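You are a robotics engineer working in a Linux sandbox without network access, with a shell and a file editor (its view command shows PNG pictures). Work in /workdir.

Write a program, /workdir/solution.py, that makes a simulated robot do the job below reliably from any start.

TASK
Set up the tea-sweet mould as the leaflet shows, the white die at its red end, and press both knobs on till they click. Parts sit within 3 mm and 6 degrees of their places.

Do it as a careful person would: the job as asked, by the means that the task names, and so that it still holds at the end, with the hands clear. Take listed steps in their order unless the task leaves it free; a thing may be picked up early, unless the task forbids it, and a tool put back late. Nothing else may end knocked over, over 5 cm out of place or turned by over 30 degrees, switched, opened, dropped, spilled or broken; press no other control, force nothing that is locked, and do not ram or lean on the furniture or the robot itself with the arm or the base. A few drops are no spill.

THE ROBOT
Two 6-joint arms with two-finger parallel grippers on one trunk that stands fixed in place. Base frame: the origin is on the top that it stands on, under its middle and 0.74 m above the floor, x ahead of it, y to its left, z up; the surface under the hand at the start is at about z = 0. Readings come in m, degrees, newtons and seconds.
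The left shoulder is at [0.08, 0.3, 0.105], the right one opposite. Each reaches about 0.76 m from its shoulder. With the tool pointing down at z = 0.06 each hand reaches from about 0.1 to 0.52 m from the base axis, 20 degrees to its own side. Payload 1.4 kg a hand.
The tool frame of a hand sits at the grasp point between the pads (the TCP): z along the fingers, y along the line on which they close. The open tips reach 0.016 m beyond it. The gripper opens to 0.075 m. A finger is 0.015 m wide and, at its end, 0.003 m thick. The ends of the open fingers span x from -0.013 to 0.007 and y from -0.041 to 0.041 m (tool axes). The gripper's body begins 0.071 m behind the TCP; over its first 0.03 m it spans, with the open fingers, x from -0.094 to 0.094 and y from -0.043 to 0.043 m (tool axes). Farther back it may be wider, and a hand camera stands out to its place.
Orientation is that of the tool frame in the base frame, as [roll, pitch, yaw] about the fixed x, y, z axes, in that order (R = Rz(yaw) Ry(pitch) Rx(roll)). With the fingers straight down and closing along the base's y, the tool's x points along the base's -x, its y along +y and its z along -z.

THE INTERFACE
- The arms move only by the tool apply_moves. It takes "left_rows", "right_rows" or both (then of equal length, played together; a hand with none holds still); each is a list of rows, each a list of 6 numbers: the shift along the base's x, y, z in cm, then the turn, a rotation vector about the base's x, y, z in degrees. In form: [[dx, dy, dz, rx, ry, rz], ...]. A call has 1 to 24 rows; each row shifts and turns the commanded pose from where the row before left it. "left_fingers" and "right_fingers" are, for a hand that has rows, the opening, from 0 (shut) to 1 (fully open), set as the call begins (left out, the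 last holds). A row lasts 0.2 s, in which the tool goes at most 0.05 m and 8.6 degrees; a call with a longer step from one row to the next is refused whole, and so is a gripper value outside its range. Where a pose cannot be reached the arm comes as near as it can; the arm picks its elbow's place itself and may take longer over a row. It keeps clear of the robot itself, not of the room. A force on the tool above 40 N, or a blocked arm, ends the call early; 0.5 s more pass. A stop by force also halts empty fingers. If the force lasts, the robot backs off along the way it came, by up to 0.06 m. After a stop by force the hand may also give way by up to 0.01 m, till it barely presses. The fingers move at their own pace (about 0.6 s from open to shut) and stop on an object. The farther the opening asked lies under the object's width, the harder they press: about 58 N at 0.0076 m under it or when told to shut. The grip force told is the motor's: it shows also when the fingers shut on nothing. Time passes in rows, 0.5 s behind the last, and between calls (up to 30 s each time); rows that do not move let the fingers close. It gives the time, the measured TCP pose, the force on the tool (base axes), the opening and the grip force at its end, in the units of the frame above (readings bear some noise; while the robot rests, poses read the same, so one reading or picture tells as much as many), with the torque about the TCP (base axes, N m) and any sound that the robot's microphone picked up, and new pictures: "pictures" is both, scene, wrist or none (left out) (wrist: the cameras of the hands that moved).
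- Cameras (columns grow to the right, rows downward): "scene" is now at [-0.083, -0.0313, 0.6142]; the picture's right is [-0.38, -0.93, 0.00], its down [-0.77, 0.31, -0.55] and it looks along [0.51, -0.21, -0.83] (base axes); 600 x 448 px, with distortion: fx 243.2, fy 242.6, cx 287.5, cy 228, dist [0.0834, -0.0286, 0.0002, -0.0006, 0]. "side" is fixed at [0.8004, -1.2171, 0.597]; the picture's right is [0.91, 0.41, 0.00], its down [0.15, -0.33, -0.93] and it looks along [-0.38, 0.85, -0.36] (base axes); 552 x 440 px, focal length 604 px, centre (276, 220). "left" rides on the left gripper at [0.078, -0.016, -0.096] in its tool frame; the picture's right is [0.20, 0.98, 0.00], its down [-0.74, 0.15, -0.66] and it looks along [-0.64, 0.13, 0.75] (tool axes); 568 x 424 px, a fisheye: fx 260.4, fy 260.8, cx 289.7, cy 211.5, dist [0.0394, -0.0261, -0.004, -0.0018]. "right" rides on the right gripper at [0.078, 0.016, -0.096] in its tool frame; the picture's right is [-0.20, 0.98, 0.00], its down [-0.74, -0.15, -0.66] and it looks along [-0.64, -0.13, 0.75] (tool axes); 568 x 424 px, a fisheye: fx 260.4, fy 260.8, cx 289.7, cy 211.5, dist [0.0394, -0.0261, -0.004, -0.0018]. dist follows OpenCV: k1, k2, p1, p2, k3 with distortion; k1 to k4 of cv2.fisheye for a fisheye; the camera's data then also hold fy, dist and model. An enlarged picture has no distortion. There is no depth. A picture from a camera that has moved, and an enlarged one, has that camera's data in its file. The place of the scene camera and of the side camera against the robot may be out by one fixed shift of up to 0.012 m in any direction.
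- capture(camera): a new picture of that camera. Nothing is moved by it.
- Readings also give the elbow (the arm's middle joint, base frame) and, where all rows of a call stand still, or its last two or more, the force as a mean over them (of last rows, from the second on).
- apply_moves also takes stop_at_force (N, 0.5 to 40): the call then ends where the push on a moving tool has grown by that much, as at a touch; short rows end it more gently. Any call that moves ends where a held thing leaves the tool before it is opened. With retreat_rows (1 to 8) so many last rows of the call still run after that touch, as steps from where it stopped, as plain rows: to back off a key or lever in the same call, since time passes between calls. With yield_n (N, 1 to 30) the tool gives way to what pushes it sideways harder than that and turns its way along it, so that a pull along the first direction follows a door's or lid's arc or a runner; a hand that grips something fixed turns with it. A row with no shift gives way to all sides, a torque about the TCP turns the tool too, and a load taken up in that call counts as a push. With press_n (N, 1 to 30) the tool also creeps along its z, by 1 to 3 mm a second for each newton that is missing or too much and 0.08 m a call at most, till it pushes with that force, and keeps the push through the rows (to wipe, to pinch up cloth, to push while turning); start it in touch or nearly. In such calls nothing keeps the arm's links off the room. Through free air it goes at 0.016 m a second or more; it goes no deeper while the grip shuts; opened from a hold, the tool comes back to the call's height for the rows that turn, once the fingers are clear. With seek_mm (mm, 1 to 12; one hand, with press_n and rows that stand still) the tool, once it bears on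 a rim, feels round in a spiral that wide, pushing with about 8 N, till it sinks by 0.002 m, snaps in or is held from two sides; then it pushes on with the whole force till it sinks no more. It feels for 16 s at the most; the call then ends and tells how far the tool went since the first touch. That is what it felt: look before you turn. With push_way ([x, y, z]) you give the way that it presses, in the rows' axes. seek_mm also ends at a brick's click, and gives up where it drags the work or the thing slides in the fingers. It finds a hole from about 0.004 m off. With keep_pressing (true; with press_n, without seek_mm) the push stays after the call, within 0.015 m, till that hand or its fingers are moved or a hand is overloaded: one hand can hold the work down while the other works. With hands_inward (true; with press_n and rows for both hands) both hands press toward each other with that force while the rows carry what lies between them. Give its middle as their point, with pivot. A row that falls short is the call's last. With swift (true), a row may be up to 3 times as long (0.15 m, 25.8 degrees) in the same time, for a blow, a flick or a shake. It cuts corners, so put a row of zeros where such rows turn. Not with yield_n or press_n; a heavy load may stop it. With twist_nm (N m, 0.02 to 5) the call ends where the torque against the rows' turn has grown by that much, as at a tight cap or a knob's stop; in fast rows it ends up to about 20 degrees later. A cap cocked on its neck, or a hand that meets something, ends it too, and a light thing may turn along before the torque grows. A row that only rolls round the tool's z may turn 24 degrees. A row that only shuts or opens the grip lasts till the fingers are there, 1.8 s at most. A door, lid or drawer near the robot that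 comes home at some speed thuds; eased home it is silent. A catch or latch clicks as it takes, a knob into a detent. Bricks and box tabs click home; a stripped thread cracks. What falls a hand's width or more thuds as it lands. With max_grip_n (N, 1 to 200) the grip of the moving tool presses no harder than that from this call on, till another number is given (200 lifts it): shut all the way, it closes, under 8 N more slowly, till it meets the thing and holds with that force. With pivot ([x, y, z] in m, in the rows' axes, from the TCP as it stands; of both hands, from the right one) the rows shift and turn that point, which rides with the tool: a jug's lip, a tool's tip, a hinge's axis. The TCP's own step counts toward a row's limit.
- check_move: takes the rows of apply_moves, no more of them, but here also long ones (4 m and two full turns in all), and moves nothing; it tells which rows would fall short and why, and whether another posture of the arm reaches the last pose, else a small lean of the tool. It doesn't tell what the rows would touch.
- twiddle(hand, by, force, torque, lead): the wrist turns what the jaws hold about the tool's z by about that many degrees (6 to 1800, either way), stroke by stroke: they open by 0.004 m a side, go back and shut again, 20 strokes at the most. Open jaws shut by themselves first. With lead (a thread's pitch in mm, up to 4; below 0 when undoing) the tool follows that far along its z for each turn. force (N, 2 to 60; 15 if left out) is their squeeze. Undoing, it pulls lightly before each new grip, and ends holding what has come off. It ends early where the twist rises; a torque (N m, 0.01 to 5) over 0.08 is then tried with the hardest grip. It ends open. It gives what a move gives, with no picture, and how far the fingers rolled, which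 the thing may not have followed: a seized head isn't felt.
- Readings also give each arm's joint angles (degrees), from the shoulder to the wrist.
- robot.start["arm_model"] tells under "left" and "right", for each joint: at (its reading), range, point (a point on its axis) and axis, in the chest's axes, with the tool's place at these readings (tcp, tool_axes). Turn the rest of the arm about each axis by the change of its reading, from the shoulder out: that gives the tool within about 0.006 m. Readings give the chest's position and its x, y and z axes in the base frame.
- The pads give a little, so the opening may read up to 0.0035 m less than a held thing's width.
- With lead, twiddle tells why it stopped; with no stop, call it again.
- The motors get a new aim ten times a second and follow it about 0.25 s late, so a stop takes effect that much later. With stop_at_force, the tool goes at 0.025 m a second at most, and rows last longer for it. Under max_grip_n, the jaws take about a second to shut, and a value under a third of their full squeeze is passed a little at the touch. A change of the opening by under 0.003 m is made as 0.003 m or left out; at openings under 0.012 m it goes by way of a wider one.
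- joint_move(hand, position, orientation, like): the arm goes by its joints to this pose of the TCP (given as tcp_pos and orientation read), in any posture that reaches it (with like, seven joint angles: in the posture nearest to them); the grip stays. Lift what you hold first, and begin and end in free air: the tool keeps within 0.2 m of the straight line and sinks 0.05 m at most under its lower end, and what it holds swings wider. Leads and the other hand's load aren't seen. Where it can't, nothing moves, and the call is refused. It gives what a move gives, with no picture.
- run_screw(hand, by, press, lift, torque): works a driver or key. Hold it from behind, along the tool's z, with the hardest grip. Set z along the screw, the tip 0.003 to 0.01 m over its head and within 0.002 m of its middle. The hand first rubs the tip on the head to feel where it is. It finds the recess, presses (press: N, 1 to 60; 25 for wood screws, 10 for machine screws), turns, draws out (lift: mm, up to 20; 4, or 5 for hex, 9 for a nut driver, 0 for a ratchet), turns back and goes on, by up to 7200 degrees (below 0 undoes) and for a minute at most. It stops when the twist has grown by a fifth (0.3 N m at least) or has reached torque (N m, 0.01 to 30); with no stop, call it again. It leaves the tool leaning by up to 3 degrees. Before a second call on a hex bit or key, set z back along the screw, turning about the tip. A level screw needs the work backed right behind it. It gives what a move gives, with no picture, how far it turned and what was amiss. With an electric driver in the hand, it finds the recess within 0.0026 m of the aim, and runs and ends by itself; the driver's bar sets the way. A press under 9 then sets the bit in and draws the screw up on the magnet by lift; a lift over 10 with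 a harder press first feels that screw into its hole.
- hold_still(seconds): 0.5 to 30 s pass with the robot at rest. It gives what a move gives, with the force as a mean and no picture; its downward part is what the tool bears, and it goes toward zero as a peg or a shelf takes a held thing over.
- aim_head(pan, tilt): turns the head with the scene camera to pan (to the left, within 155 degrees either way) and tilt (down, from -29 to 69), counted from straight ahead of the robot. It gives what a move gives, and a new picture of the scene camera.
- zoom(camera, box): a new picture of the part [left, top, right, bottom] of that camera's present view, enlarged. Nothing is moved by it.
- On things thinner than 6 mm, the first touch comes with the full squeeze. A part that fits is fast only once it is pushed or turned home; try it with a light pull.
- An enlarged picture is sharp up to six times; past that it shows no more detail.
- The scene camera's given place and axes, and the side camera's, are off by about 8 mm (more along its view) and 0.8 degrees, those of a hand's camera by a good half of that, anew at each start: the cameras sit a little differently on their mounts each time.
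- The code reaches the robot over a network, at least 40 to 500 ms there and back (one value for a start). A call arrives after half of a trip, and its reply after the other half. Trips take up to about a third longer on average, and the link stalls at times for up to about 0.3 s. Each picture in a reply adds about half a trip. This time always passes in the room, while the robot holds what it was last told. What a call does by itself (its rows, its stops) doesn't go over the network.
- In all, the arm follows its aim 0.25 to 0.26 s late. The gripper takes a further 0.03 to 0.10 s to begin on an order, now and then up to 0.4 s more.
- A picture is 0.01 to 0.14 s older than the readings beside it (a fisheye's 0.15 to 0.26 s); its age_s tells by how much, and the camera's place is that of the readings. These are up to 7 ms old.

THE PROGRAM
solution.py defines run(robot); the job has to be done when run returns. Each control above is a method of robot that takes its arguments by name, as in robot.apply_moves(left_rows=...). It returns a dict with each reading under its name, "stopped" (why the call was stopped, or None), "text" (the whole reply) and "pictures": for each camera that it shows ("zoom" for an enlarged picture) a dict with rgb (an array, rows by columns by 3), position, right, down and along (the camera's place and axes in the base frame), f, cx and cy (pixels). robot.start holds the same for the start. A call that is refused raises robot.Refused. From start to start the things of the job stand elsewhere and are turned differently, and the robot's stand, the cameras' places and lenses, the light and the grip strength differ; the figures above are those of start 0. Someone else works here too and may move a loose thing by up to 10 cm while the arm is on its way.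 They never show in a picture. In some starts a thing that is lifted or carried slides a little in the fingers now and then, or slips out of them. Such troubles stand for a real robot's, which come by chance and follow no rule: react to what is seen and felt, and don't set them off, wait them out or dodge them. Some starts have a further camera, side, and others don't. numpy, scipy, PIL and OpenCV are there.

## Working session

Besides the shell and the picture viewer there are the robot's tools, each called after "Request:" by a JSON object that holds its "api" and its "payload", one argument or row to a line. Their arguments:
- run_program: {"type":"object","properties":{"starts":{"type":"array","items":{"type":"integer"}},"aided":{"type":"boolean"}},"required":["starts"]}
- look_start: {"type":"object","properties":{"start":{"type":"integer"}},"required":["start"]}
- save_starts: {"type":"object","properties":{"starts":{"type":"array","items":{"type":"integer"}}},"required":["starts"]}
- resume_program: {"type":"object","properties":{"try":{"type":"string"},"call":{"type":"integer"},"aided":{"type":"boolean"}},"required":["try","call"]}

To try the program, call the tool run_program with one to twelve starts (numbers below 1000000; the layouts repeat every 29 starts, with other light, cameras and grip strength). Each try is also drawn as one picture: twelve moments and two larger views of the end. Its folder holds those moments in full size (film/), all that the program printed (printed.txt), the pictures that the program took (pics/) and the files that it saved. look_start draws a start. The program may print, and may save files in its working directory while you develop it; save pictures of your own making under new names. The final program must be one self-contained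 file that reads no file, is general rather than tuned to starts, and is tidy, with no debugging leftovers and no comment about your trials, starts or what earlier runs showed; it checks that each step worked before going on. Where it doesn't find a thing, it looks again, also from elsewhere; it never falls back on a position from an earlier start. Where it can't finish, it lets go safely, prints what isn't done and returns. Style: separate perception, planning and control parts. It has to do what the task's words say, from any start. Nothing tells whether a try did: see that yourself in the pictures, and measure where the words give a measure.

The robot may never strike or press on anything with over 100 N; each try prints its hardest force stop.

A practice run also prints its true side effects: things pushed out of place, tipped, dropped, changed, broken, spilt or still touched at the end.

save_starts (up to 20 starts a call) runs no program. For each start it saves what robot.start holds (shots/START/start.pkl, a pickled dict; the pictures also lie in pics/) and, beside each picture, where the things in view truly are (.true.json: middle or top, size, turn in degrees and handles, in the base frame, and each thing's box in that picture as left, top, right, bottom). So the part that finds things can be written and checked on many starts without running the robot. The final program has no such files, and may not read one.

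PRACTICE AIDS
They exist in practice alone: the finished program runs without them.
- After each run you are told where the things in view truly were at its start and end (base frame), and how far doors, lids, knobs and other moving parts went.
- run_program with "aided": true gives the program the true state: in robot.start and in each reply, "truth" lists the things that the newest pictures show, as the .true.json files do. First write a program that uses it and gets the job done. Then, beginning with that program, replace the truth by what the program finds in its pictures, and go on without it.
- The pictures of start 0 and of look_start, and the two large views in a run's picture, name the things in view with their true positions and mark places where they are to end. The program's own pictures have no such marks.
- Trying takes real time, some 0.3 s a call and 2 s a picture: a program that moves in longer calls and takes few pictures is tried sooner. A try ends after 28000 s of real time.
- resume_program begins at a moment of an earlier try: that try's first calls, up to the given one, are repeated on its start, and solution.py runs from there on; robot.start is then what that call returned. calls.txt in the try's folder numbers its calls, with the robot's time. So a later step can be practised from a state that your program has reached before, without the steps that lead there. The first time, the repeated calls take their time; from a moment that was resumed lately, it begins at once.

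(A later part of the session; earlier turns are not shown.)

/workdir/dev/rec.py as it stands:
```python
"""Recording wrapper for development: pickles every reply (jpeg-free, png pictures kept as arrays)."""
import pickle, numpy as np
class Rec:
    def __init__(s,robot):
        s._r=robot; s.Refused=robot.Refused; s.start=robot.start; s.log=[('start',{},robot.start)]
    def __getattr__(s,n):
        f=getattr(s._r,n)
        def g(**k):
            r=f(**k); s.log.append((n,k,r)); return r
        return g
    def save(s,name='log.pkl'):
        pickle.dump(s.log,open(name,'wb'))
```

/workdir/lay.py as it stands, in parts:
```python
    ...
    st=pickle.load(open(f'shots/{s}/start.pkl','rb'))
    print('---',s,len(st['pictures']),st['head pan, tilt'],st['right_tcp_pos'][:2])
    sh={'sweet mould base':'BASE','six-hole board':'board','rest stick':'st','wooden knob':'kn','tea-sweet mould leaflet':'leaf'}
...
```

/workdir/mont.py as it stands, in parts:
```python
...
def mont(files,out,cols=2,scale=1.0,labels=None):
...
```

Request:
{"api": "run_program", "payload": {
  "starts": [0,3,7,12],
  "aided": true
}}

```text
start 0: the program crashed; ended at 4 s after 3 calls; force stops 0; side effects: none; picture: runs/005_start0/film.png
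truly, at the start (base frame, m): sweet mould base middle [0.27, -0.15, 0.038], turned -94.0 degrees; rest stick middle [0.519, -0.445, 0.011], turned -50.0 degrees; rest stick middle [0.339, -0.449, 0.018], turned 2.0 degrees; white flower die middle [0.337, 0.134, 0.027], turned -91.0 degrees; yellow flower die middle [0.276, 0.199, 0.027], turned -91.0 degrees; green flower die middle [0.467, 0.05, 0.02], turned -44.0 degrees; pink flower die middle [0.275, 0.135, 0.027], turned -91.0 degrees; blue flower die middle [0.4, 0.197, 0.027], turned -91.0 degrees; black flower die middle [0.338, 0.198, 0.027], turned -91.0 degrees; six-hole board middle [0.37, -0.143, 0.01], turned -90.0 degrees; wooden knob middle [0.273, -0.42, 0.02], turned -88.0 degrees; wooden knob middle [0.275, -0.484, 0.02], turned -88.0 degrees; fittings tray middle [0.329, -0.449, 0.006], turned -88.0 degrees; die tray middle [0.337, 0.166, 0.006], turned -91.0 degrees
truly, at the end (base frame, m): sweet mould base middle [0.27, -0.15, 0.038], turned -94.0 degrees; rest stick middle [0.519, -0.445, 0.011], turned -50.0 degrees; rest stick middle [0.339, -0.449, 0.018], turned 2.0 degrees; white flower die middle [0.337, 0.134, 0.027], turned -91.0 degrees; yellow flower die middle [0.276, 0.199, 0.027], turned -91.0 degrees; green flower die middle [0.467, 0.05, 0.02], turned -44.0 degrees; pink flower die middle [0.275, 0.135, 0.027], turned -91.0 degrees; blue flower die middle [0.4, 0.197, 0.027], turned -91.0 degrees; black flower die middle [0.338, 0.198, 0.027], turned -91.0 degrees; six-hole board middle [0.37, -0.143, 0.01], turned -90.0 degrees; wooden knob middle [0.273, -0.42, 0.02], turned -88.0 degrees; wooden knob middle [0.275, -0.484, 0.02], turned -88.0 degrees; fittings tray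 middle [0.329, -0.449, 0.006], turned -88.0 degrees
Traceback (most recent call last):
  File "solution.py", line 16, in run
    bx=[t for t in r['truth'] if t['name']=='sweet mould base'][0]['box']
       ~~~~~~~~~~~~~~~~~~~~~~~~~~~~~~~~~~~~~~~~~~~~~~~~~~~~~~~~~~~^^^^^^^
KeyError: 'box'

start 3: the program crashed; ended at 5 s after 3 calls; force stops 0; side effects: none; picture: runs/005_start3/film.png
truly, at the start (base frame, m): sweet mould base middle [0.358, -0.185, 0.038], turned -44.0 degrees; rest stick middle [0.628, -0.193, 0.011], turned -136.0 degrees; rest stick middle [0.618, -0.349, 0.018], turned 42.0 degrees; white flower die middle [0.221, 0.048, 0.027], turned -45.0 degrees; yellow flower die middle [0.132, 0.049, 0.027], turned -45.0 degrees; green flower die middle [0.372, 0.056, 0.02], turned -142.0 degrees; pink flower die middle [0.177, 0.004, 0.027], turned -45.0 degrees; blue flower die middle [0.339, 0.141, 0.02], turned 132.0 degrees; black flower die middle [0.175, 0.093, 0.027], turned -45.0 degrees; six-hole board middle [0.444, -0.12, 0.01], turned -50.0 degrees; wooden knob middle [0.358, -0.487, 0.013], turned -152.0 degrees; wooden knob middle [0.591, -0.416, 0.02], turned -48.0 degrees; fittings tray middle [0.611, -0.356, 0.006], turned -48.0 degrees; tea-sweet mould leaflet middle [0.597, 0.05, 0.133], turned -43.0 degrees; die tray middle [0.198, 0.071, 0.006], turned -45.0 degrees
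truly, at the end (base frame, m): sweet mould base middle [0.358, -0.185, 0.038], turned -44.0 degrees; rest stick middle [0.628, -0.193, 0.011], turned -136.0 degrees; rest stick middle [0.618, -0.349, 0.018], turned 42.0 degrees; white flower die middle [0.221, 0.048, 0.027], turned -45.0 degrees; yellow flower die middle [0.132, 0.049, 0.027], turned -45.0 degrees; green flower die middle [0.372, 0.056, 0.02], turned -142.0 degrees; pink flower die middle [0.177, 0.004, 0.027], turned -45.0 degrees; blue flower die middle [0.339, 0.141, 0.02], turned 132.0 degrees; black flower die middle [0.175, 0.093, 0.027], turned -45.0 degrees; six-hole board middle [0.444, -0.12, 0.01], turned -50.0 degrees; wooden knob middle [0.358, -0.487, 0.013], turned -152.0 degrees; wooden knob middle [0.591, -0.416, 0.02], turned -48.0 degrees
Traceback (most recent call last):
  File "solution.py", line 16, in run
    bx=[t for t in r['truth'] if t['name']=='sweet mould base'][0]['box']
       ~~~~~~~~~~~~~~~~~~~~~~~~~~~~~~~~~~~~~~~~~~~~~~~~~~~~~~~~~~~^^^^^^^
KeyError: 'box'

start 7: the program crashed; ended at 4 s after 3 calls; force stops 0; side effects: none; picture: runs/005_start7/film.png
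truly, at the start (base frame, m): sweet mould base middle [0.278, -0.127, 0.038], turned -83.0 degrees; rest stick middle [0.526, -0.439, 0.011], turned 146.0 degrees; rest stick middle [0.338, -0.448, 0.018], turned -5.0 degrees; white flower die middle [0.34, 0.128, 0.027], turned -90.0 degrees; yellow flower die middle [0.278, 0.192, 0.027], turned -90.0 degrees; green flower die middle [0.448, -0.007, 0.02], turned -82.0 degrees; pink flower die middle [0.278, 0.128, 0.027], turned -90.0 degrees; blue flower die middle [0.518, 0.106, 0.02], turned -122.0 degrees; black flower die middle [0.34, 0.192, 0.027], turned -90.0 degrees; six-hole board middle [0.39, -0.14, 0.01], turned -90.0 degrees; wooden knob middle [0.276, -0.411, 0.02], turned -95.0 degrees; wooden knob middle [0.271, -0.475, 0.02], turned -95.0 degrees; fittings tray middle [0.328, -0.448, 0.006], turned -95.0 degrees; die tray middle [0.34, 0.16, 0.006], turned -90.0 degrees; wooden press screw middle [0.228, -0.405, -0.316], turned 0.0 degrees
truly, at the end (base frame, m): sweet mould base middle [0.278, -0.127, 0.038], turned -83.0 degrees; rest stick middle [0.526, -0.439, 0.011], turned 146.0 degrees; rest stick middle [0.338, -0.448, 0.018], turned -5.0 degrees; white flower die middle [0.34, 0.128, 0.027], turned -90.0 degrees; yellow flower die middle [0.278, 0.192, 0.027], turned -90.0 degrees; green flower die middle [0.448, -0.007, 0.02], turned -82.0 degrees; pink flower die middle [0.278, 0.128, 0.027], turned -90.0 degrees; blue flower die middle [0.518, 0.106, 0.02], turned -122.0 degrees; black flower die middle [0.34, 0.192, 0.027], turned -90.0 degrees; six-hole board middle [0.39, -0.14, 0.01], turned -90.0 degrees; wooden knob middle [0.276, -0.411, 0.02], turned -95.0 degrees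; wooden knob middle [0.271, -0.475, 0.02], turned -95.0 degrees; fittings tray middle [0.328, -0.448, 0.006], turned -95.0 degrees
Traceback (most recent call last):
  File "solution.py", line 16, in run
    bx=[t for t in r['truth'] if t['name']=='sweet mould base'][0]['box']
       ~~~~~~~~~~~~~~~~~~~~~~~~~~~~~~~~~~~~~~~~~~~~~~~~~~~~~~~~~~~^^^^^^^
KeyError: 'box'

start 12: the program crashed; ended at 5 s after 3 calls; force stops 0; side effects: none; picture: runs/005_start12/film.png
truly, at the start (base frame, m): sweet mould base middle [0.285, -0.133, 0.038], turned -88.0 degrees; rest stick middle [0.402, -0.43, 0.018], turned 3.0 degrees; rest stick middle [0.347, -0.433, 0.018], turned 3.0 degrees; white flower die middle [0.34, 0.128, 0.027], turned -90.0 degrees; yellow flower die middle [0.278, 0.192, 0.027], turned -90.0 degrees; green flower die middle [0.438, 0.071, 0.02], turned -55.0 degrees; pink flower die middle [0.278, 0.128, 0.027], turned -90.0 degrees; blue flower die middle [0.519, 0.162, 0.02], turned 56.0 degrees; black flower die middle [0.34, 0.192, 0.027], turned -90.0 degrees; six-hole board middle [0.38, -0.144, 0.01], turned -92.0 degrees; wooden knob middle [0.253, -0.378, 0.02], turned 91.0 degrees; wooden knob middle [0.284, -0.468, 0.02], turned -87.0 degrees; die tray middle [0.34, 0.16, 0.006], turned -90.0 degrees; fittings tray middle [0.337, -0.433, 0.006], turned -87.0 degrees; tea-sweet mould leaflet middle [0.599, -0.116, 0.133], turned -92.0 degrees
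truly, at the end (base frame, m): sweet mould base middle [0.285, -0.133, 0.038], turned -88.0 degrees; rest stick middle [0.402, -0.43, 0.018], turned 3.0 degrees; rest stick middle [0.347, -0.433, 0.018], turned 3.0 degrees; white flower die middle [0.34, 0.128, 0.027], turned -90.0 degrees; yellow flower die middle [0.278, 0.192, 0.027], turned -90.0 degrees; green flower die middle [0.438, 0.071, 0.02], turned -55.0 degrees; pink flower die middle [0.278, 0.128, 0.027], turned -90.0 degrees; blue flower die middle [0.519, 0.162, 0.02], turned 56.0 degrees; black flower die middle [0.34, 0.192, 0.027], turned -90.0 degrees; six-hole board middle [0.38, -0.144, 0.01], turned -92.0 degrees; wooden knob middle [0.253, -0.378, 0.02], turned 91.0 degrees; wooden knob middle [0.284, -0.468, 0.02], turned -87.0 degrees; fittings tray middle [0.337, -0.433, 0.006], turned -87.0 degrees
Traceback (most recent call last):
  File "solution.py", line 16, in run
    bx=[t for t in r['truth'] if t['name']=='sweet mould base'][0]['box']
       ~~~~~~~~~~~~~~~~~~~~~~~~~~~~~~~~~~~~~~~~~~~~~~~~~~~~~~~~~~~^^^^^^^
KeyError: 'box'
```

```bash
cd /workdir; python3 - <<'E'
s=open('solution.py').read()
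s=s.replace("""    bx=[t for t in r['truth'] if t['name']=='sweet mould base'][0]['box']
    robot.zoom(camera='scene',box=[bx[0]-10,bx[1]-30,bx[2]+10,bx[3]+10])
""","""    P=r['pictures']['scene']; d=c+[.05,.02,0]-P['position']; u=P['cx']+P['f']*d@P['right']/(d@P['along']); v=P['cy']+P['f']*d@P['down']/(d@P['along'])
    robot.zoom(camera='scene',box=[int(u-90),int(v-67),int(u+90),int(v+67)])
""")
open('solution.py','w').write(s)
E
```

```text
(no output)
```

Request:
{"api": "run_program", "payload": {
  "starts": [0,3,12],
  "aided": true
}}

```text
start 0: the program ran to its end; ended at 60 s after 60 calls; force stops 0; side effects: none; picture: runs/006_start0/film.png
truly, at the start (base frame, m): sweet mould base middle [0.27, -0.15, 0.038], turned -94.0 degrees; rest stick middle [0.519, -0.445, 0.011], turned -50.0 degrees; rest stick middle [0.339, -0.449, 0.018], turned 2.0 degrees; white flower die middle [0.337, 0.134, 0.027], turned -91.0 degrees; yellow flower die middle [0.276, 0.199, 0.027], turned -91.0 degrees; green flower die middle [0.467, 0.05, 0.02], turned -44.0 degrees; pink flower die middle [0.275, 0.135, 0.027], turned -91.0 degrees; blue flower die middle [0.4, 0.197, 0.027], turned -91.0 degrees; black flower die middle [0.338, 0.198, 0.027], turned -91.0 degrees; six-hole board middle [0.37, -0.143, 0.01], turned -90.0 degrees; wooden knob middle [0.273, -0.42, 0.02], turned -88.0 degrees; wooden knob middle [0.275, -0.484, 0.02], turned -88.0 degrees; fittings tray middle [0.329, -0.449, 0.006], turned -88.0 degrees; die tray middle [0.337, 0.166, 0.006], turned -91.0 degrees
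truly, at the end (base frame, m): sweet mould base middle [0.27, -0.15, 0.038], turned -94.0 degrees; rest stick middle [0.519, -0.445, 0.011], turned -50.0 degrees; rest stick middle [0.339, -0.449, 0.018], turned 2.0 degrees; white flower die middle [0.337, 0.134, 0.027], turned -91.0 degrees; yellow flower die middle [0.276, 0.199, 0.027], turned -91.0 degrees; green flower die middle [0.467, 0.05, 0.02], turned -44.0 degrees; pink flower die middle [0.275, 0.135, 0.027], turned -91.0 degrees; blue flower die middle [0.4, 0.197, 0.027], turned -91.0 degrees; black flower die middle [0.338, 0.198, 0.027], turned -91.0 degrees; six-hole board middle [0.37, -0.143, 0.01], turned -90.0 degrees; wooden knob middle [0.273, -0.42, 0.02], turned -88.0 degrees; wooden knob middle [0.275, -0.484, 0.02], turned -88.0 degrees; fittings tray middle [0.329, -0.449, 0.006], turned -88.0 degrees
right 12 it found no way there; nothing moved
right 13 it found no way there; nothing moved
right 14 it found no way there; nothing moved
right 15 it found no way there; nothing moved
left 0 it found no way there; nothing moved
left 2 it found no way there; nothing moved

start 3: the program ran to its end; ended at 62 s after 58 calls; force stops 0; side effects: none; picture: runs/006_start3/film.png
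truly, at the start (base frame, m): sweet mould base middle [0.358, -0.185, 0.038], turned -44.0 degrees; rest stick middle [0.628, -0.193, 0.011], turned -136.0 degrees; rest stick middle [0.618, -0.349, 0.018], turned 42.0 degrees; white flower die middle [0.221, 0.048, 0.027], turned -45.0 degrees; yellow flower die middle [0.132, 0.049, 0.027], turned -45.0 degrees; green flower die middle [0.372, 0.056, 0.02], turned -142.0 degrees; pink flower die middle [0.177, 0.004, 0.027], turned -45.0 degrees; blue flower die middle [0.339, 0.141, 0.02], turned 132.0 degrees; black flower die middle [0.175, 0.093, 0.027], turned -45.0 degrees; six-hole board middle [0.444, -0.12, 0.01], turned -50.0 degrees; wooden knob middle [0.358, -0.487, 0.013], turned -152.0 degrees; wooden knob middle [0.591, -0.416, 0.02], turned -48.0 degrees; fittings tray middle [0.611, -0.356, 0.006], turned -48.0 degrees; tea-sweet mould leaflet middle [0.597, 0.05, 0.133], turned -43.0 degrees; die tray middle [0.198, 0.071, 0.006], turned -45.0 degrees
truly, at the end (base frame, m): sweet mould base middle [0.358, -0.185, 0.038], turned -44.0 degrees; rest stick middle [0.628, -0.193, 0.011], turned -136.0 degrees; rest stick middle [0.618, -0.349, 0.018], turned 42.0 degrees; white flower die middle [0.221, 0.048, 0.027], turned -45.0 degrees; yellow flower die middle [0.132, 0.049, 0.027], turned -45.0 degrees; green flower die middle [0.372, 0.056, 0.02], turned -142.0 degrees; pink flower die middle [0.177, 0.004, 0.027], turned -45.0 degrees; blue flower die middle [0.339, 0.141, 0.02], turned 132.0 degrees; black flower die middle [0.175, 0.093, 0.027], turned -45.0 degrees; six-hole board middle [0.444, -0.12, 0.01], turned -50.0 degrees; wooden knob middle [0.358, -0.487, 0.013], turned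 -152.0 degrees; wooden knob middle [0.591, -0.416, 0.02], turned -48.0 degrees
right 3 it found no way there; nothing moved
right 6 it found no way there; nothing moved
right 7 it found no way there; nothing moved
right 12 it found no way there; nothing moved
right 13 it found no way there; nothing moved
right 14 it found no way there; nothing moved
right 17 it found no way there; nothing moved

start 12: the program ran to its end; ended at 68 s after 60 calls; force stops 0; side effects: none; picture: runs/006_start12/film.png
truly, at the start (base frame, m): sweet mould base middle [0.285, -0.133, 0.038], turned -88.0 degrees; rest stick middle [0.402, -0.43, 0.018], turned 3.0 degrees; rest stick middle [0.347, -0.433, 0.018], turned 3.0 degrees; white flower die middle [0.34, 0.128, 0.027], turned -90.0 degrees; yellow flower die middle [0.278, 0.192, 0.027], turned -90.0 degrees; green flower die middle [0.438, 0.071, 0.02], turned -55.0 degrees; pink flower die middle [0.278, 0.128, 0.027], turned -90.0 degrees; blue flower die middle [0.519, 0.162, 0.02], turned 56.0 degrees; black flower die middle [0.34, 0.192, 0.027], turned -90.0 degrees; six-hole board middle [0.38, -0.144, 0.01], turned -92.0 degrees; wooden knob middle [0.253, -0.378, 0.02], turned 91.0 degrees; wooden knob middle [0.284, -0.468, 0.02], turned -87.0 degrees; die tray middle [0.34, 0.16, 0.006], turned -90.0 degrees; fittings tray middle [0.337, -0.433, 0.006], turned -87.0 degrees; tea-sweet mould leaflet middle [0.599, -0.116, 0.133], turned -92.0 degrees
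truly, at the end (base frame, m): sweet mould base middle [0.285, -0.133, 0.038], turned -88.0 degrees; rest stick middle [0.402, -0.43, 0.018], turned 3.0 degrees; rest stick middle [0.347, -0.433, 0.018], turned 3.0 degrees; white flower die middle [0.34, 0.128, 0.027], turned -90.0 degrees; yellow flower die middle [0.278, 0.192, 0.027], turned -90.0 degrees; green flower die middle [0.438, 0.071, 0.02], turned -55.0 degrees; pink flower die middle [0.278, 0.128, 0.027], turned -90.0 degrees; blue flower die middle [0.519, 0.162, 0.02], turned 56.0 degrees; black flower die middle [0.34, 0.192, 0.027], turned -90.0 degrees; six-hole board middle [0.38, -0.144, 0.01], turned -92.0 degrees; wooden knob middle [0.253, -0.378, 0.02], turned 91.0 degrees; wooden knob middle [0.284, -0.468, 0.02], turned -87.0 degrees; fittings tray middle [0.337, -0.433, 0.006], turned -87.0 degrees
right 12 it found no way there; nothing moved
right 13 it found no way there; nothing moved
right 14 it found no way there; nothing moved
right 15 it found no way there; nothing moved
left 0 it found no way there; nothing moved
left 2 it found no way there; nothing moved
```

```bash
cd /workdir; cat > src/a_geometry.py <<'E'
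import itertools

import cv2
import numpy as np
from scipy.optimize import least_squares

# =====================================================================================================
# Geometry (metres and radians; a pose is a 4 x 4 matrix)
# =====================================================================================================

MM = 0.001
DEG = np.pi / 180
X, Y, UP = np.eye(3)


def unit(v):
    v = np.asarray(v, float)
    return v / np.maximum(np.linalg.norm(v, axis=-1, keepdims=True), 1e-12)


def rot(vector):
    return cv2.Rodrigues(np.asarray(vector, float))[0]


def rotvec(R):
    return cv2.Rodrigues(np.ascontiguousarray(R[:3, :3]))[0].ravel()


def pose(R=None, p=(0, 0, 0)):
    T = np.eye(4)
    if R is not None:
        T[:3, :3] = R
    T[:3, 3] = p
    return T


def flat_pose(x, y, z=0.0, yaw=0.0):
    return pose(rot(UP * yaw), (x, y, z))


def inv(T):
    return pose(T[:3, :3].T, -T[:3, :3].T @ T[:3, 3])


def apply(T, points):
    return np.asarray(points, float) @ T[:3, :3].T + T[:3, 3]


def twist(xi):
    """The pose for a shift xi[:3] and a rotation vector xi[3:]."""
    return pose(rot(xi[3:]), xi[:3])


def untwist(T):
    return np.r_[T[:3, 3], rotvec(T)]


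def shifted(T, shift):
    return pose(T[:3, :3], T[:3, 3] + shift)


def yaw_of(T):
    return np.arctan2(T[1, 0], T[0, 0])


def wrap(angle, period=2 * np.pi):
    return (angle + period / 2) % period - period / 2


def from_euler(degrees):
    roll, pitch, yaw = np.radians(degrees)
    return rot(UP * yaw) @ rot(Y * pitch) @ rot(X * roll)


def to_euler(R):
    return np.degrees([np.arctan2(R[2, 1], R[2, 2]), np.arcsin(np.clip(-R[2, 0], -1, 1)), yaw_of(R)])

E
cat > dev/m0.py <<'E'
# first measuring tool: parametric edge model, per-picture pose, joint shape fit
import sys,pickle; exec(open('/workdir/src/a_geometry.py').read())
class View:
    def __init__(s,P):
        s.rgb=P['rgb']; s.T=pose(np.array([P['right'],P['down'],P['along']]).T,P['position'])
        u,_,vt=np.linalg.svd(s.T[:3,:3]); s.T[:3,:3]=u@vt
        s.f=np.array([P['f'],P.get('fy',P['f'])]); s.c=np.array([P['cx'],P['cy']])-0.5*0; s.dist=P.get('dist'); s.model=P.get('model')
        s.h,s.w=s.rgb.shape[:2]
        s.img=np.sqrt(cv2.GaussianBlur(s.rgb.astype(np.float32),(0,0),0.7)/255+0.02)
    def project(s,P):
        x,y,z=P[...,0],P[...,1],P[...,2]
        if s.model=='fisheye':
            r=np.hypot(x,y)+1e-12; th=np.arctan2(r,z); t2=np.minimum(th,1.3)**2; k=s.dist
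            m=th*(1+t2*(k[0]+t2*(k[1]+t2*(k[2]+t2*k[3]))))/r; a,b=x*m,y*m
        else:
            z=np.maximum(z,1e-3); a,b=x/z,y/z
            if s.model=='radial':
                k=s.dist; r2=np.minimum(a*a+b*b,2.5); m=1+r2*(k[0]+r2*(k[1]+r2*k[4]))
                a,b=a*m+2*k[2]*a*b+k[3]*(r2+2*a*a),b*m+k[2]*(r2+2*b*b)+2*k[3]*a*b
        return np.stack([a,b],-1)*s.f+s.c
def line(a,b,n):
    a,b=np.array(a,float),np.array(b,float); t=(np.arange(n)+.5)/n
    return a+t[:,None]*(b-a),np.tile(unit(b-a),(n,1))
def circle(c,r,n):
    t=(np.arange(n)+.5)/n*2*np.pi
    return np.array(c)+r*np.c_[np.cos(t),np.sin(t),0*t],np.c_[-np.sin(t),np.cos(t),0*t]
B0=dict(H=26,gx=130,gw=18,gd=3,pitch=41,sr=15,sd=10,px=157,pr=5.5,red=14,W=80,L=380)
def base_edges(g,eye,floor=False):
    g={k:v*MM for k,v in g.items()}; H=g['H']; L=g['L']/2; W=g['W']/2; E=[]
    def add(tag,pt,ok=True):
        E.append((pt[0],pt[1],np.ones(len(pt[0]),bool)&ok,[tag]*len(pt[0])))
    a,b=g['gx']-g['gw']/2,g['gx']+g['gw']/2
    for sy in (-1,1):
        for x0,x1,n in ((-L,-b,8),(-a,a,40),(b,L,8)): add('top',line((x0,sy*W,H),(x1,sy*W,H),n))
        add('bot',line((-L,sy*W,0),(L,sy*W,0),40),eye[1]*sy>W+.02)
        add('end',line((sy*L,-W,H),(sy*L,W,H),14)); add('bot',line((sy*L,-W,0),(sy*L,W,0),14),eye[0]*sy>L+.02)
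        for x in (a,b): add('gro',line((sy*x,-W,H),(sy*x,W,H),14))
        for s2 in (-1,1): add('gfl',line((sy*g['gx']-g['gw']*.4,s2*W,H-g['gd']),(sy*g['gx']+g['gw']*.4,s2*W,H-g['gd']),4),floor and eye[1]*s2>W)
        c=np.array([sy*g['px'],0,0]); d=eye-c; d[2]=0; D=np.linalg.norm(d); an=np.arctan2(d[1],d[0])
        for s2 in (-1,1):
            t=an+s2*np.arccos(min(.99,g['pr']/D)); q=c+g['pr']*np.array([np.cos(t),np.sin(t),0])
            add('peg',line(q+UP*(H+.004),q+UP*.068,10),D>.06)
    add('red',line((-L+g['red'],-W,H),(-L+g['red'],W,H),14))
    for i in range(6):
        c=np.array([(i-2.5)*g['pitch'],0,H]); add('soc',circle(c,g['sr'],24))
        P,T=circle(c-UP*g['sd'],g['sr'],24); k=P+(eye-P)*(g['sd']/(eye[2]-P[0,2]))
        add('sfl',(P,T),floor&(np.linalg.norm(k-c,axis=1)<g['sr']-.003))
    return np.vstack([e[0] for e in E]),np.vstack([e[1] for e in E]),np.hstack([e[2] for e in E]),np.hstack([e[3] for e in E])
def proj_n(v,T,P,D):
    u=v.project(apply(T,P)); t=unit(v.project(apply(T,P+D*5e-4))-u); return u,np.c_[-t[:,1],t[:,0]]
def usable(v,u):
    ok=(u[:,0]>4)&(u[:,0]<v.w-5)&(u[:,1]>4)&(u[:,1]<v.h-5)
    if not hasattr(v,'dark'):
        m=v.rgb.astype(int); d=((m.max(2)<85)&(m.max(2)-m.min(2)<16)).astype(np.uint8)
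        v.dark=cv2.dilate(cv2.morphologyEx(d,cv2.MORPH_OPEN,np.ones((5,5))),np.ones((9,9)))>0
    ui=np.clip(u.round().astype(int),0,[v.w-1,v.h-1]); return ok&~v.dark[ui[:,1],ui[:,0]]
def search(v,u,n,R):
    s=np.arange(-R-1,R+1.01,.5); t=np.c_[n[:,1],-n[:,0]]; prof=0
    for k in (-1.5,0,1.5):
        q=(u+k*t)[:,None]+s[None,:,None]*n[:,None]; prof=prof+cv2.remap(v.img,q[...,0].astype(np.float32),q[...,1].astype(np.float32),cv2.INTER_LINEAR)/3
    g=np.linalg.norm(prof[:,2:]-prof[:,:-2],axis=2); s=s[1:-1]
    pk=(g[:,1:-1]>=g[:,:-2])&(g[:,1:-1]>g[:,2:]); sc=np.minimum(g[:,1:-1],.05)*pk*np.exp(-.5*(s[1:-1]/R)**2)
    i=sc.argmax(1)+1; r=np.arange(len(u)); a,b,c=g[r,i-1],g[r,i],g[r,i+1]
    return s[i]+.5*np.clip(.5*(a-c)/(a-2*b+c-1e-9),-1,1),b*(sc.max(1)>0)
def coarse(v,T,P,D,span=7,keep=4):
    gx=cv2.Sobel(v.img,-1,1,0)/8; gy=cv2.Sobel(v.img,-1,0,1)/8
    M=np.stack([cv2.GaussianBlur(np.minimum(np.linalg.norm(gx*np.cos(a)+gy*np.sin(a),axis=2),.03),(0,0),2.0*v.f[0]/260) for a in np.arange(8)*np.pi/8]); M-=M.mean(0)*.7
    u,n=proj_n(v,T,P,D); ok=usable(v,u); Pc=apply(T,P[ok]); k=np.round(np.arctan2(n[ok,1],n[ok,0])/(np.pi/8)).astype(int)%8
    g=np.arange(-span,span+.1,.7)*DEG; C=np.array(list(itertools.product(g,g,np.arange(-6,6.1,1.5)*DEG))); S=[]
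    for c in C:
        q=v.project(Pc@rot(c).T).round().astype(int); S.append(M[k,np.clip(q[:,1],0,v.h-1),np.clip(q[:,0],0,v.w-1)].mean())
    S=np.array(S); out=[]
    for _ in range(keep):
        i=S.argmax(); out.append(pose(rot(C[i]))@T); S[np.linalg.norm(C-C[i],axis=1)<3*DEG]=-9
    return out
def refine(v,T,edges,Rs=(8,6,4,3,2,2)):
    for R in Rs:
        R=R*(v.f[0]/260)**.5 if v.model!='radial' else R
        P,D,ok,tag=edges(inv(T)[:3,3]); u,n=proj_n(v,T,P,D); ok=ok&usable(v,u); idx=np.where(ok)[0]; u,n=u[ok],n[ok]
        d,b=search(v,u,n,R); good=b>.008; tgt=u+n*d[:,None]; Pc=apply(T,P[ok])
        f=lambda x:np.r_[((v.project(apply(twist(x),Pc))-tgt)*n).sum(1)[good],x[:3]/.02,x[3:]/.1]
        x=least_squares(f,np.zeros(6),loss='cauchy',f_scale=R/4,x_scale=.01).x; T=twist(x)@T; r=f(x)[:-6]
    return T,dict(idx=idx[good],tgt=tgt[good],n=n[good],r=r,score=(abs(r)<.7).sum(),N=len(u),tag=tag[idx[good]])
def draw(v,T,edges,sc=2):
    im=cv2.resize(v.rgb,None,fx=sc,fy=sc,interpolation=cv2.INTER_CUBIC); P,D,ok,_=edges(inv(T)[:3,3])
    for q in v.project(apply(T,P[ok])): cv2.circle(im,tuple(((q+.5)*sc-.5).round().astype(int).tolist()),1,(0,255,255),-1)
    return im
def load(run):
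    L=pickle.load(open(f'/workdir/runs/{run}/log.pkl','rb')); out=[]; last=None; cam=None
    for n,k,r in L:
        if 'right_tcp_pos' in r: last=r
        for c,P in r.get('pictures',{}).items():
            out.append((k.get('camera',c),c=='zoom',P,last,n))
    return L,out
E
cat > dev/t1.py <<'E'
exec(open('/workdir/dev/m0.py').read()); sys.path.insert(0,'/workdir'); from mont import mont
L,pics=load('006_start0'); b=[t for t in L[0][2]['truth'] if 'mould base' in t['name']][0]; TB=flat_pose(*b['centre'][:2],0,b['yaw']*DEG)
ims=[]; g=dict(B0)
for cam,z,P,rd,n in pics[5:14]:
    v=View(P); T0=inv(v.T)@TB; e=lambda eye:base_edges(g,eye); Pp,D,ok,_=e(inv(T0)[:3,3])
    T,res=max((refine(v,T,e) for T in coarse(v,T0,Pp[ok],D[ok],span=7 if cam!='scene' else 2)),key=lambda a:a[1]['score'])
    print(cam,z,res['score'],res['N'],(untwist(inv(v.T)@TB@inv(T))*[1e3,1e3,1e3,57,57,57]).round(1)); ims.append(draw(v,T,e))
mont(ims[:4],'/workdir/v/a.png',2,.8)
E
python3 dev/t1.py
```

```text
scene True 221 434 [44.1 14.9 28.9  0.7 -2.3  0.4]
right False 132 241 [ 8.   0.8  2.3  0.7 -2.6 -3. ]
right False 192 302 [ 12.3 -12.2   3.1  -2.7  -2.   -3.2]
right True 163 265 [ 14.1 -17.8   2.5  -4.   -2.5  -3.6]
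right False 147 216 [ 4.2 -4.7  4.3 -0.8 -1.7 -2.9]
right False 261 430 [ 3.1  5.   5.   1.5 -1.  -1.9]
right False 170 271 [ 5.7  0.   7.8  0.  -2.2 -2.7]
right False 213 378 [-3.3  0.6  8.3  1.4  0.1 -1.5]
right False 165 278 [-0.1 15.   9.9  3.9 -1.2 -1. ]
```

View /workdir/v/a.png

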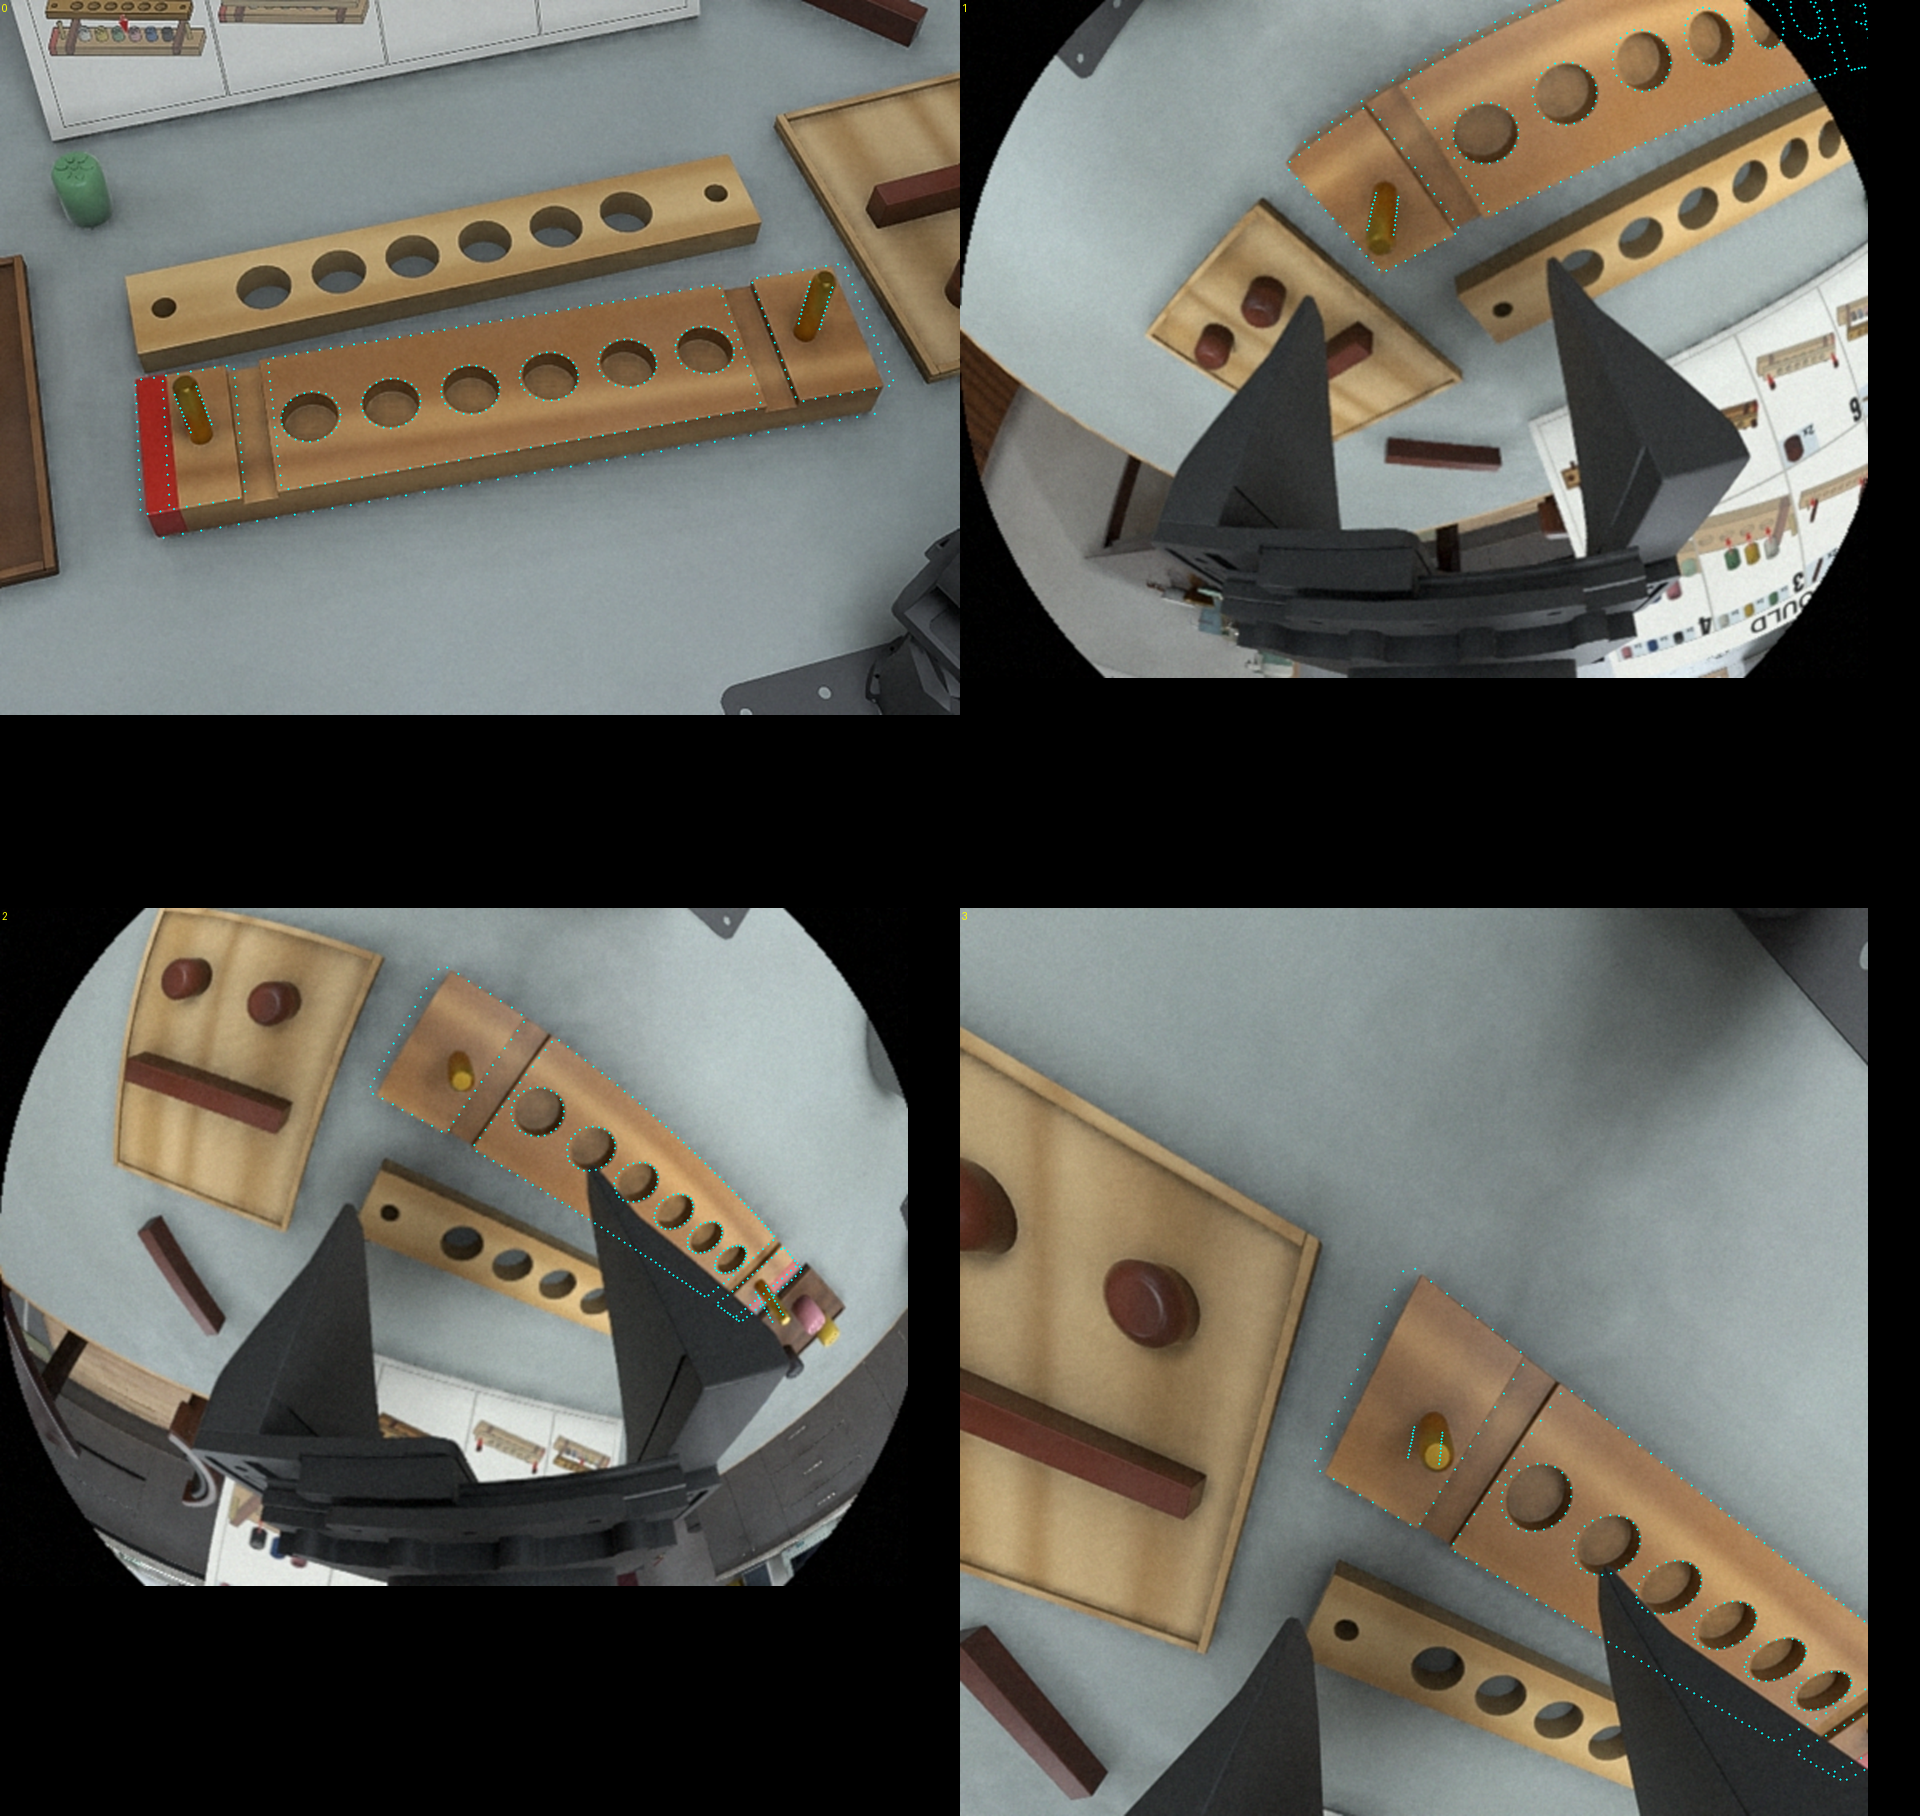

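```bash
cd /workdir; sed -i 's/-0.5\*0;/-0.5;/' dev/m0.py; cat > dev/t2.py <<'E'
exec(open('/workdir/dev/m0.py').read()); sys.path.insert(0,'/workdir'); from mont import mont
g=dict(B0,pitch=42,gx=135,gw=17.5,px=162,sr=15,red=15); V=[]
for run in ('006_start0','006_start3','006_start12'):
    L,pics=load(run); b=[t for t in L[0][2]['truth'] if 'mould base' in t['name']][0]; TB=flat_pose(*b['centre'][:2],0,b['yaw']*DEG)
    for cam,z,P,rd,n in pics[5:]:
        v=View(P); T0=inv(v.T)@TB; e=lambda eye:base_edges(g,eye); Pp,D,ok,_=e(inv(T0)[:3,3])
        try: T,res=max((refine(v,T,e) for T in coarse(v,T0,Pp[ok],D[ok],span=7 if cam!='scene' else 2,keep=3)),key=lambda a:a[1]['score'])
        except Exception as ex: continue
        V.append(dict(run=run,cam=cam,z=z,P=P,rd=rd,T=T,res=res,TB=TB,v=v))
pickle.dump([{k:x for k,x in d.items() if k!='v'} for d in V],open('dev/V0.pkl','wb'))
print([ (d['res']['score'],d['res']['N']) for d in V])
E
time python3 dev/t2.py
cat > dev/t3.py <<'E'
exec(open('/workdir/dev/m0.py').read()); sys.path.insert(0,'/workdir'); from mont import mont
g=dict(B0,pitch=42,gx=135,gw=17.5,px=162,sr=15,red=15); V=pickle.load(open('dev/V0.pkl','rb'))
V=[d for d in V if d['res']['N']>120]
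for d in V: d['v']=View(d['P'])
keys=['H','gx','gw','pitch','sr','px','pr','red','L']
for it in range(8):
    if it==4: keys=keys+['sd','gd']
    fl=it>=4
    A=np.zeros((len(keys),)*2); bb=np.zeros(len(keys))
    for d in V:
        v=d['v']; e=lambda eye,g=g:base_edges(g,eye,fl)
        d['T'],res=refine(v,d['T'],e,Rs=(4,) if it<2 or it==4 else (2.5,)); d['res']=res; T=d['T']
        if res['score']<.5*res['N']: continue
        def f(x,y):
            g2=dict(g); 
            for k,q in zip(keys,y): g2[k]+=q
            P=base_edges(g2,inv(T)[:3,3],fl)[0][res['idx']]; return ((v.project(apply(twist(x)@T,P))-res['tgt'])*res['n']).sum(1)
        r=f(np.zeros(6),np.zeros(len(keys))); w=1/(1+(r/(1.5 if it<6 else .7))**2)
        Jx=np.array([(f(a*1e-5,np.zeros(len(keys)))-r)/1e-5 for a in np.eye(6)]).T; Jy=np.array([(f(np.zeros(6),a*.01)-r)/.01 for a in np.eye(len(keys))]).T
        K=np.linalg.solve(Jx.T@(w[:,None]*Jx),Jx.T*w); Jr=Jy-Jx@(K@Jy); A+=Jr.T@(w[:,None]*Jr); bb+=Jr.T@(w*(r-Jx@(K@r)))
    y=-np.linalg.solve(A+1e-3*np.eye(len(keys)),bb)
    for k,q in zip(keys,y): g[k]=round(g[k]+q*1.3,2)
    print({k:float(x) for k,x in g.items()})
print([ (int(d['res']['score']),d['res']['N']) for d in V])
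for tag in np.unique(V[0]['res']['tag']):
    r=np.hstack([d['res']['r'][d['res']['tag']==tag] for d in V]); print(tag,len(r),np.median(abs(r)).round(2))
pickle.dump((g,[{k:x for k,x in d.items() if k!='v'} for d in V]),open('dev/V1.pkl','wb'))
Z=[d for d in V if d['z']]
mont([draw(d['v'],d['T'],e) for d in (Z[0],Z[2])],'/workdir/v/a.png',2,.8)
E
time python3 dev/t3.py
```

```text
[(np.int64(365), 434), (np.int64(181), 243), (np.int64(242), 309), (np.int64(174), 247), (np.int64(167), 216), (np.int64(343), 431), (np.int64(255), 274), (np.int64(274), 379), (np.int64(204), 309), (np.int64(331), 385), (np.int64(283), 424), (np.int64(367), 434), (np.int64(227), 277), (np.int64(241), 276), (np.int64(342), 414), (np.int64(138), 158), (np.int64(107), 121), (np.int64(240), 421), (np.int64(199), 306), (np.int64(197), 291), (np.int64(246), 421), (np.int64(195), 284), (np.int64(213), 354), (np.int64(145), 213), (np.int64(150), 231), (np.int64(188), 286), (np.int64(175), 294), (np.int64(363), 433), (np.int64(84), 99), (np.int64(139), 190), (np.int64(104), 152), (np.int64(150), 160), (np.int64(157), 173), (np.int64(214), 257), (np.int64(208), 235), (np.int64(356), 403), (np.int64(372), 420), (np.int64(238), 282), (np.int64(176), 203), (np.int64(308), 359), (np.int64(173), 216), (np.int64(273), 383), (np.int64(268), 384), (np.int64(257), 334), (np.int64(228), 308), (np.int64(258), 346), (np.int64(206), 313), (np.int64(194), 300), (np.int64(200), 297), (np.int64(153), 307), (np.int64(195), 290), (np.int64(192), 260), (np.int64(358), 432), (np.int64(172), 233), (np.int64(292), 337), (np.int64(174), 246), (np.int64(159), 204), (np.int64(353), 434), (np.int64(234), 245), (np.int64(293), 419), (np.int64(215), 311), (np.int64(335), 434), (np.int64(302), 415), (np.int64(348), 421), (np.int64(240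), 277), (np.int64(252), 281), (np.int64(346), 429), (np.int64(124), 158), (np.int64(105), 117), (np.int64(272), 389), (np.int64(192), 281), (np.int64(178), 292), (np.int64(272), 393), (np.int64(218), 311), (np.int64(172), 282), (np.int64(169), 225), (np.int64(166), 249), (np.int64(183), 268), (np.int64(190), 286)]
{'H': 24.78, 'gx': 135.31, 'gw': 17.6, 'gd': 3.0, 'pitch': 42.08, 'sr': 14.24, 'sd': 10.0, 'px': 159.99, 'pr': 5.72, 'red': 15.74, 'W': 80.0, 'L': 381.06}
{'H': 25.16, 'gx': 135.34, 'gw': 17.65, 'gd': 3.0, 'pitch': 42.09, 'sr': 14.41, 'sd': 10.0, 'px': 160.35, 'pr': 5.72, 'red': 15.81, 'W': 80.0, 'L': 381.19}
{'H': 25.15, 'gx': 135.33, 'gw': 17.6, 'gd': 3.0, 'pitch': 42.08, 'sr': 14.38, 'sd': 10.0, 'px': 160.37, 'pr': 5.73, 'red': 15.8, 'W': 80.0, 'L': 381.22}
{'H': 25.13, 'gx': 135.35, 'gw': 17.61, 'gd': 3.0, 'pitch': 42.09, 'sr': 14.4, 'sd': 10.0, 'px': 160.39, 'pr': 5.73, 'red': 15.79, 'W': 80.0, 'L': 381.23}
{'H': 25.05, 'gx': 135.26, 'gw': 17.6, 'gd': 6.97, 'pitch': 42.07, 'sr': 14.39, 'sd': 11.34, 'px': 160.25, 'pr': 5.73, 'red': 15.78, 'W': 80.0, 'L': 380.99}
{'H': 25.22, 'gx': 135.35, 'gw': 17.6, 'gd': 6.04, 'pitch': 42.1, 'sr': 14.39, 'sd': 11.03, 'px': 160.36, 'pr': 5.72, 'red': 15.8, 'W': 80.0, 'L': 381.16}
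{'H': 25.39, 'gx': 135.42, 'gw': 17.63, 'gd': 6.15, 'pitch': 42.12, 'sr': 14.4, 'sd': 11.05, 'px': 160.45, 'pr': 5.74, 'red': 15.78, 'W': 80.0, 'L': 381.34}
{'H': 25.39, 'gx': 135.42, 'gw': 17.63, 'gd': 6.14, 'pitch': 42.12, 'sr': 14.4, 'sd': 11.05, 'px': 160.45, 'pr': 5.74, 'red': 15.79, 'W': 80.0, 'L': 381.36}
[(480, 485), (271, 275), (318, 352), (285, 288), (230, 242), (456, 481), (284, 292), (384, 427), (295, 322), (397, 427), (374, 425), (458, 482), (287, 302), (282, 298), (443, 464), (154, 161), (121, 123), (360, 467), (336, 345), (295, 324), (394, 468), (279, 319), (322, 397), (213, 232), (230, 252), (286, 320), (297, 343), (472, 484), (221, 222), (160, 167), (160, 171), (167, 181), (288, 295), (252, 262), (442, 457), (456, 471), (306, 319), (217, 223), (394, 405), (228, 244), (359, 418), (379, 418), (329, 373), (302, 342), (345, 385), (287, 348), (274, 331), (280, 332), (195, 340), (280, 320), (255, 289), (475, 483), (259, 267), (370, 382), (276, 292), (212, 229), (465, 484), (255, 259), (423, 468), (318, 350), (415, 475), (407, 456), (438, 469), (288, 303), (282, 305), (447, 480), (162, 172), (397, 477), (336, 347), (305, 349), (414, 482), (311, 347), (282, 351), (232, 248), (252, 269), (279, 303), (272, 330)]
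bot 1178 0.21
end 1310 0.21
gfl 265 0.22
gro 3041 0.21
peg 1988 0.21
red 683 0.22
sfl 2458 0.13
soc 9353 0.18
top 5973 0.14
real	0m27.589s
user	0m27.239s
sys	0m0.512s

real	0m15.599s
user	0m15.551s
sys	0m0.216s
```

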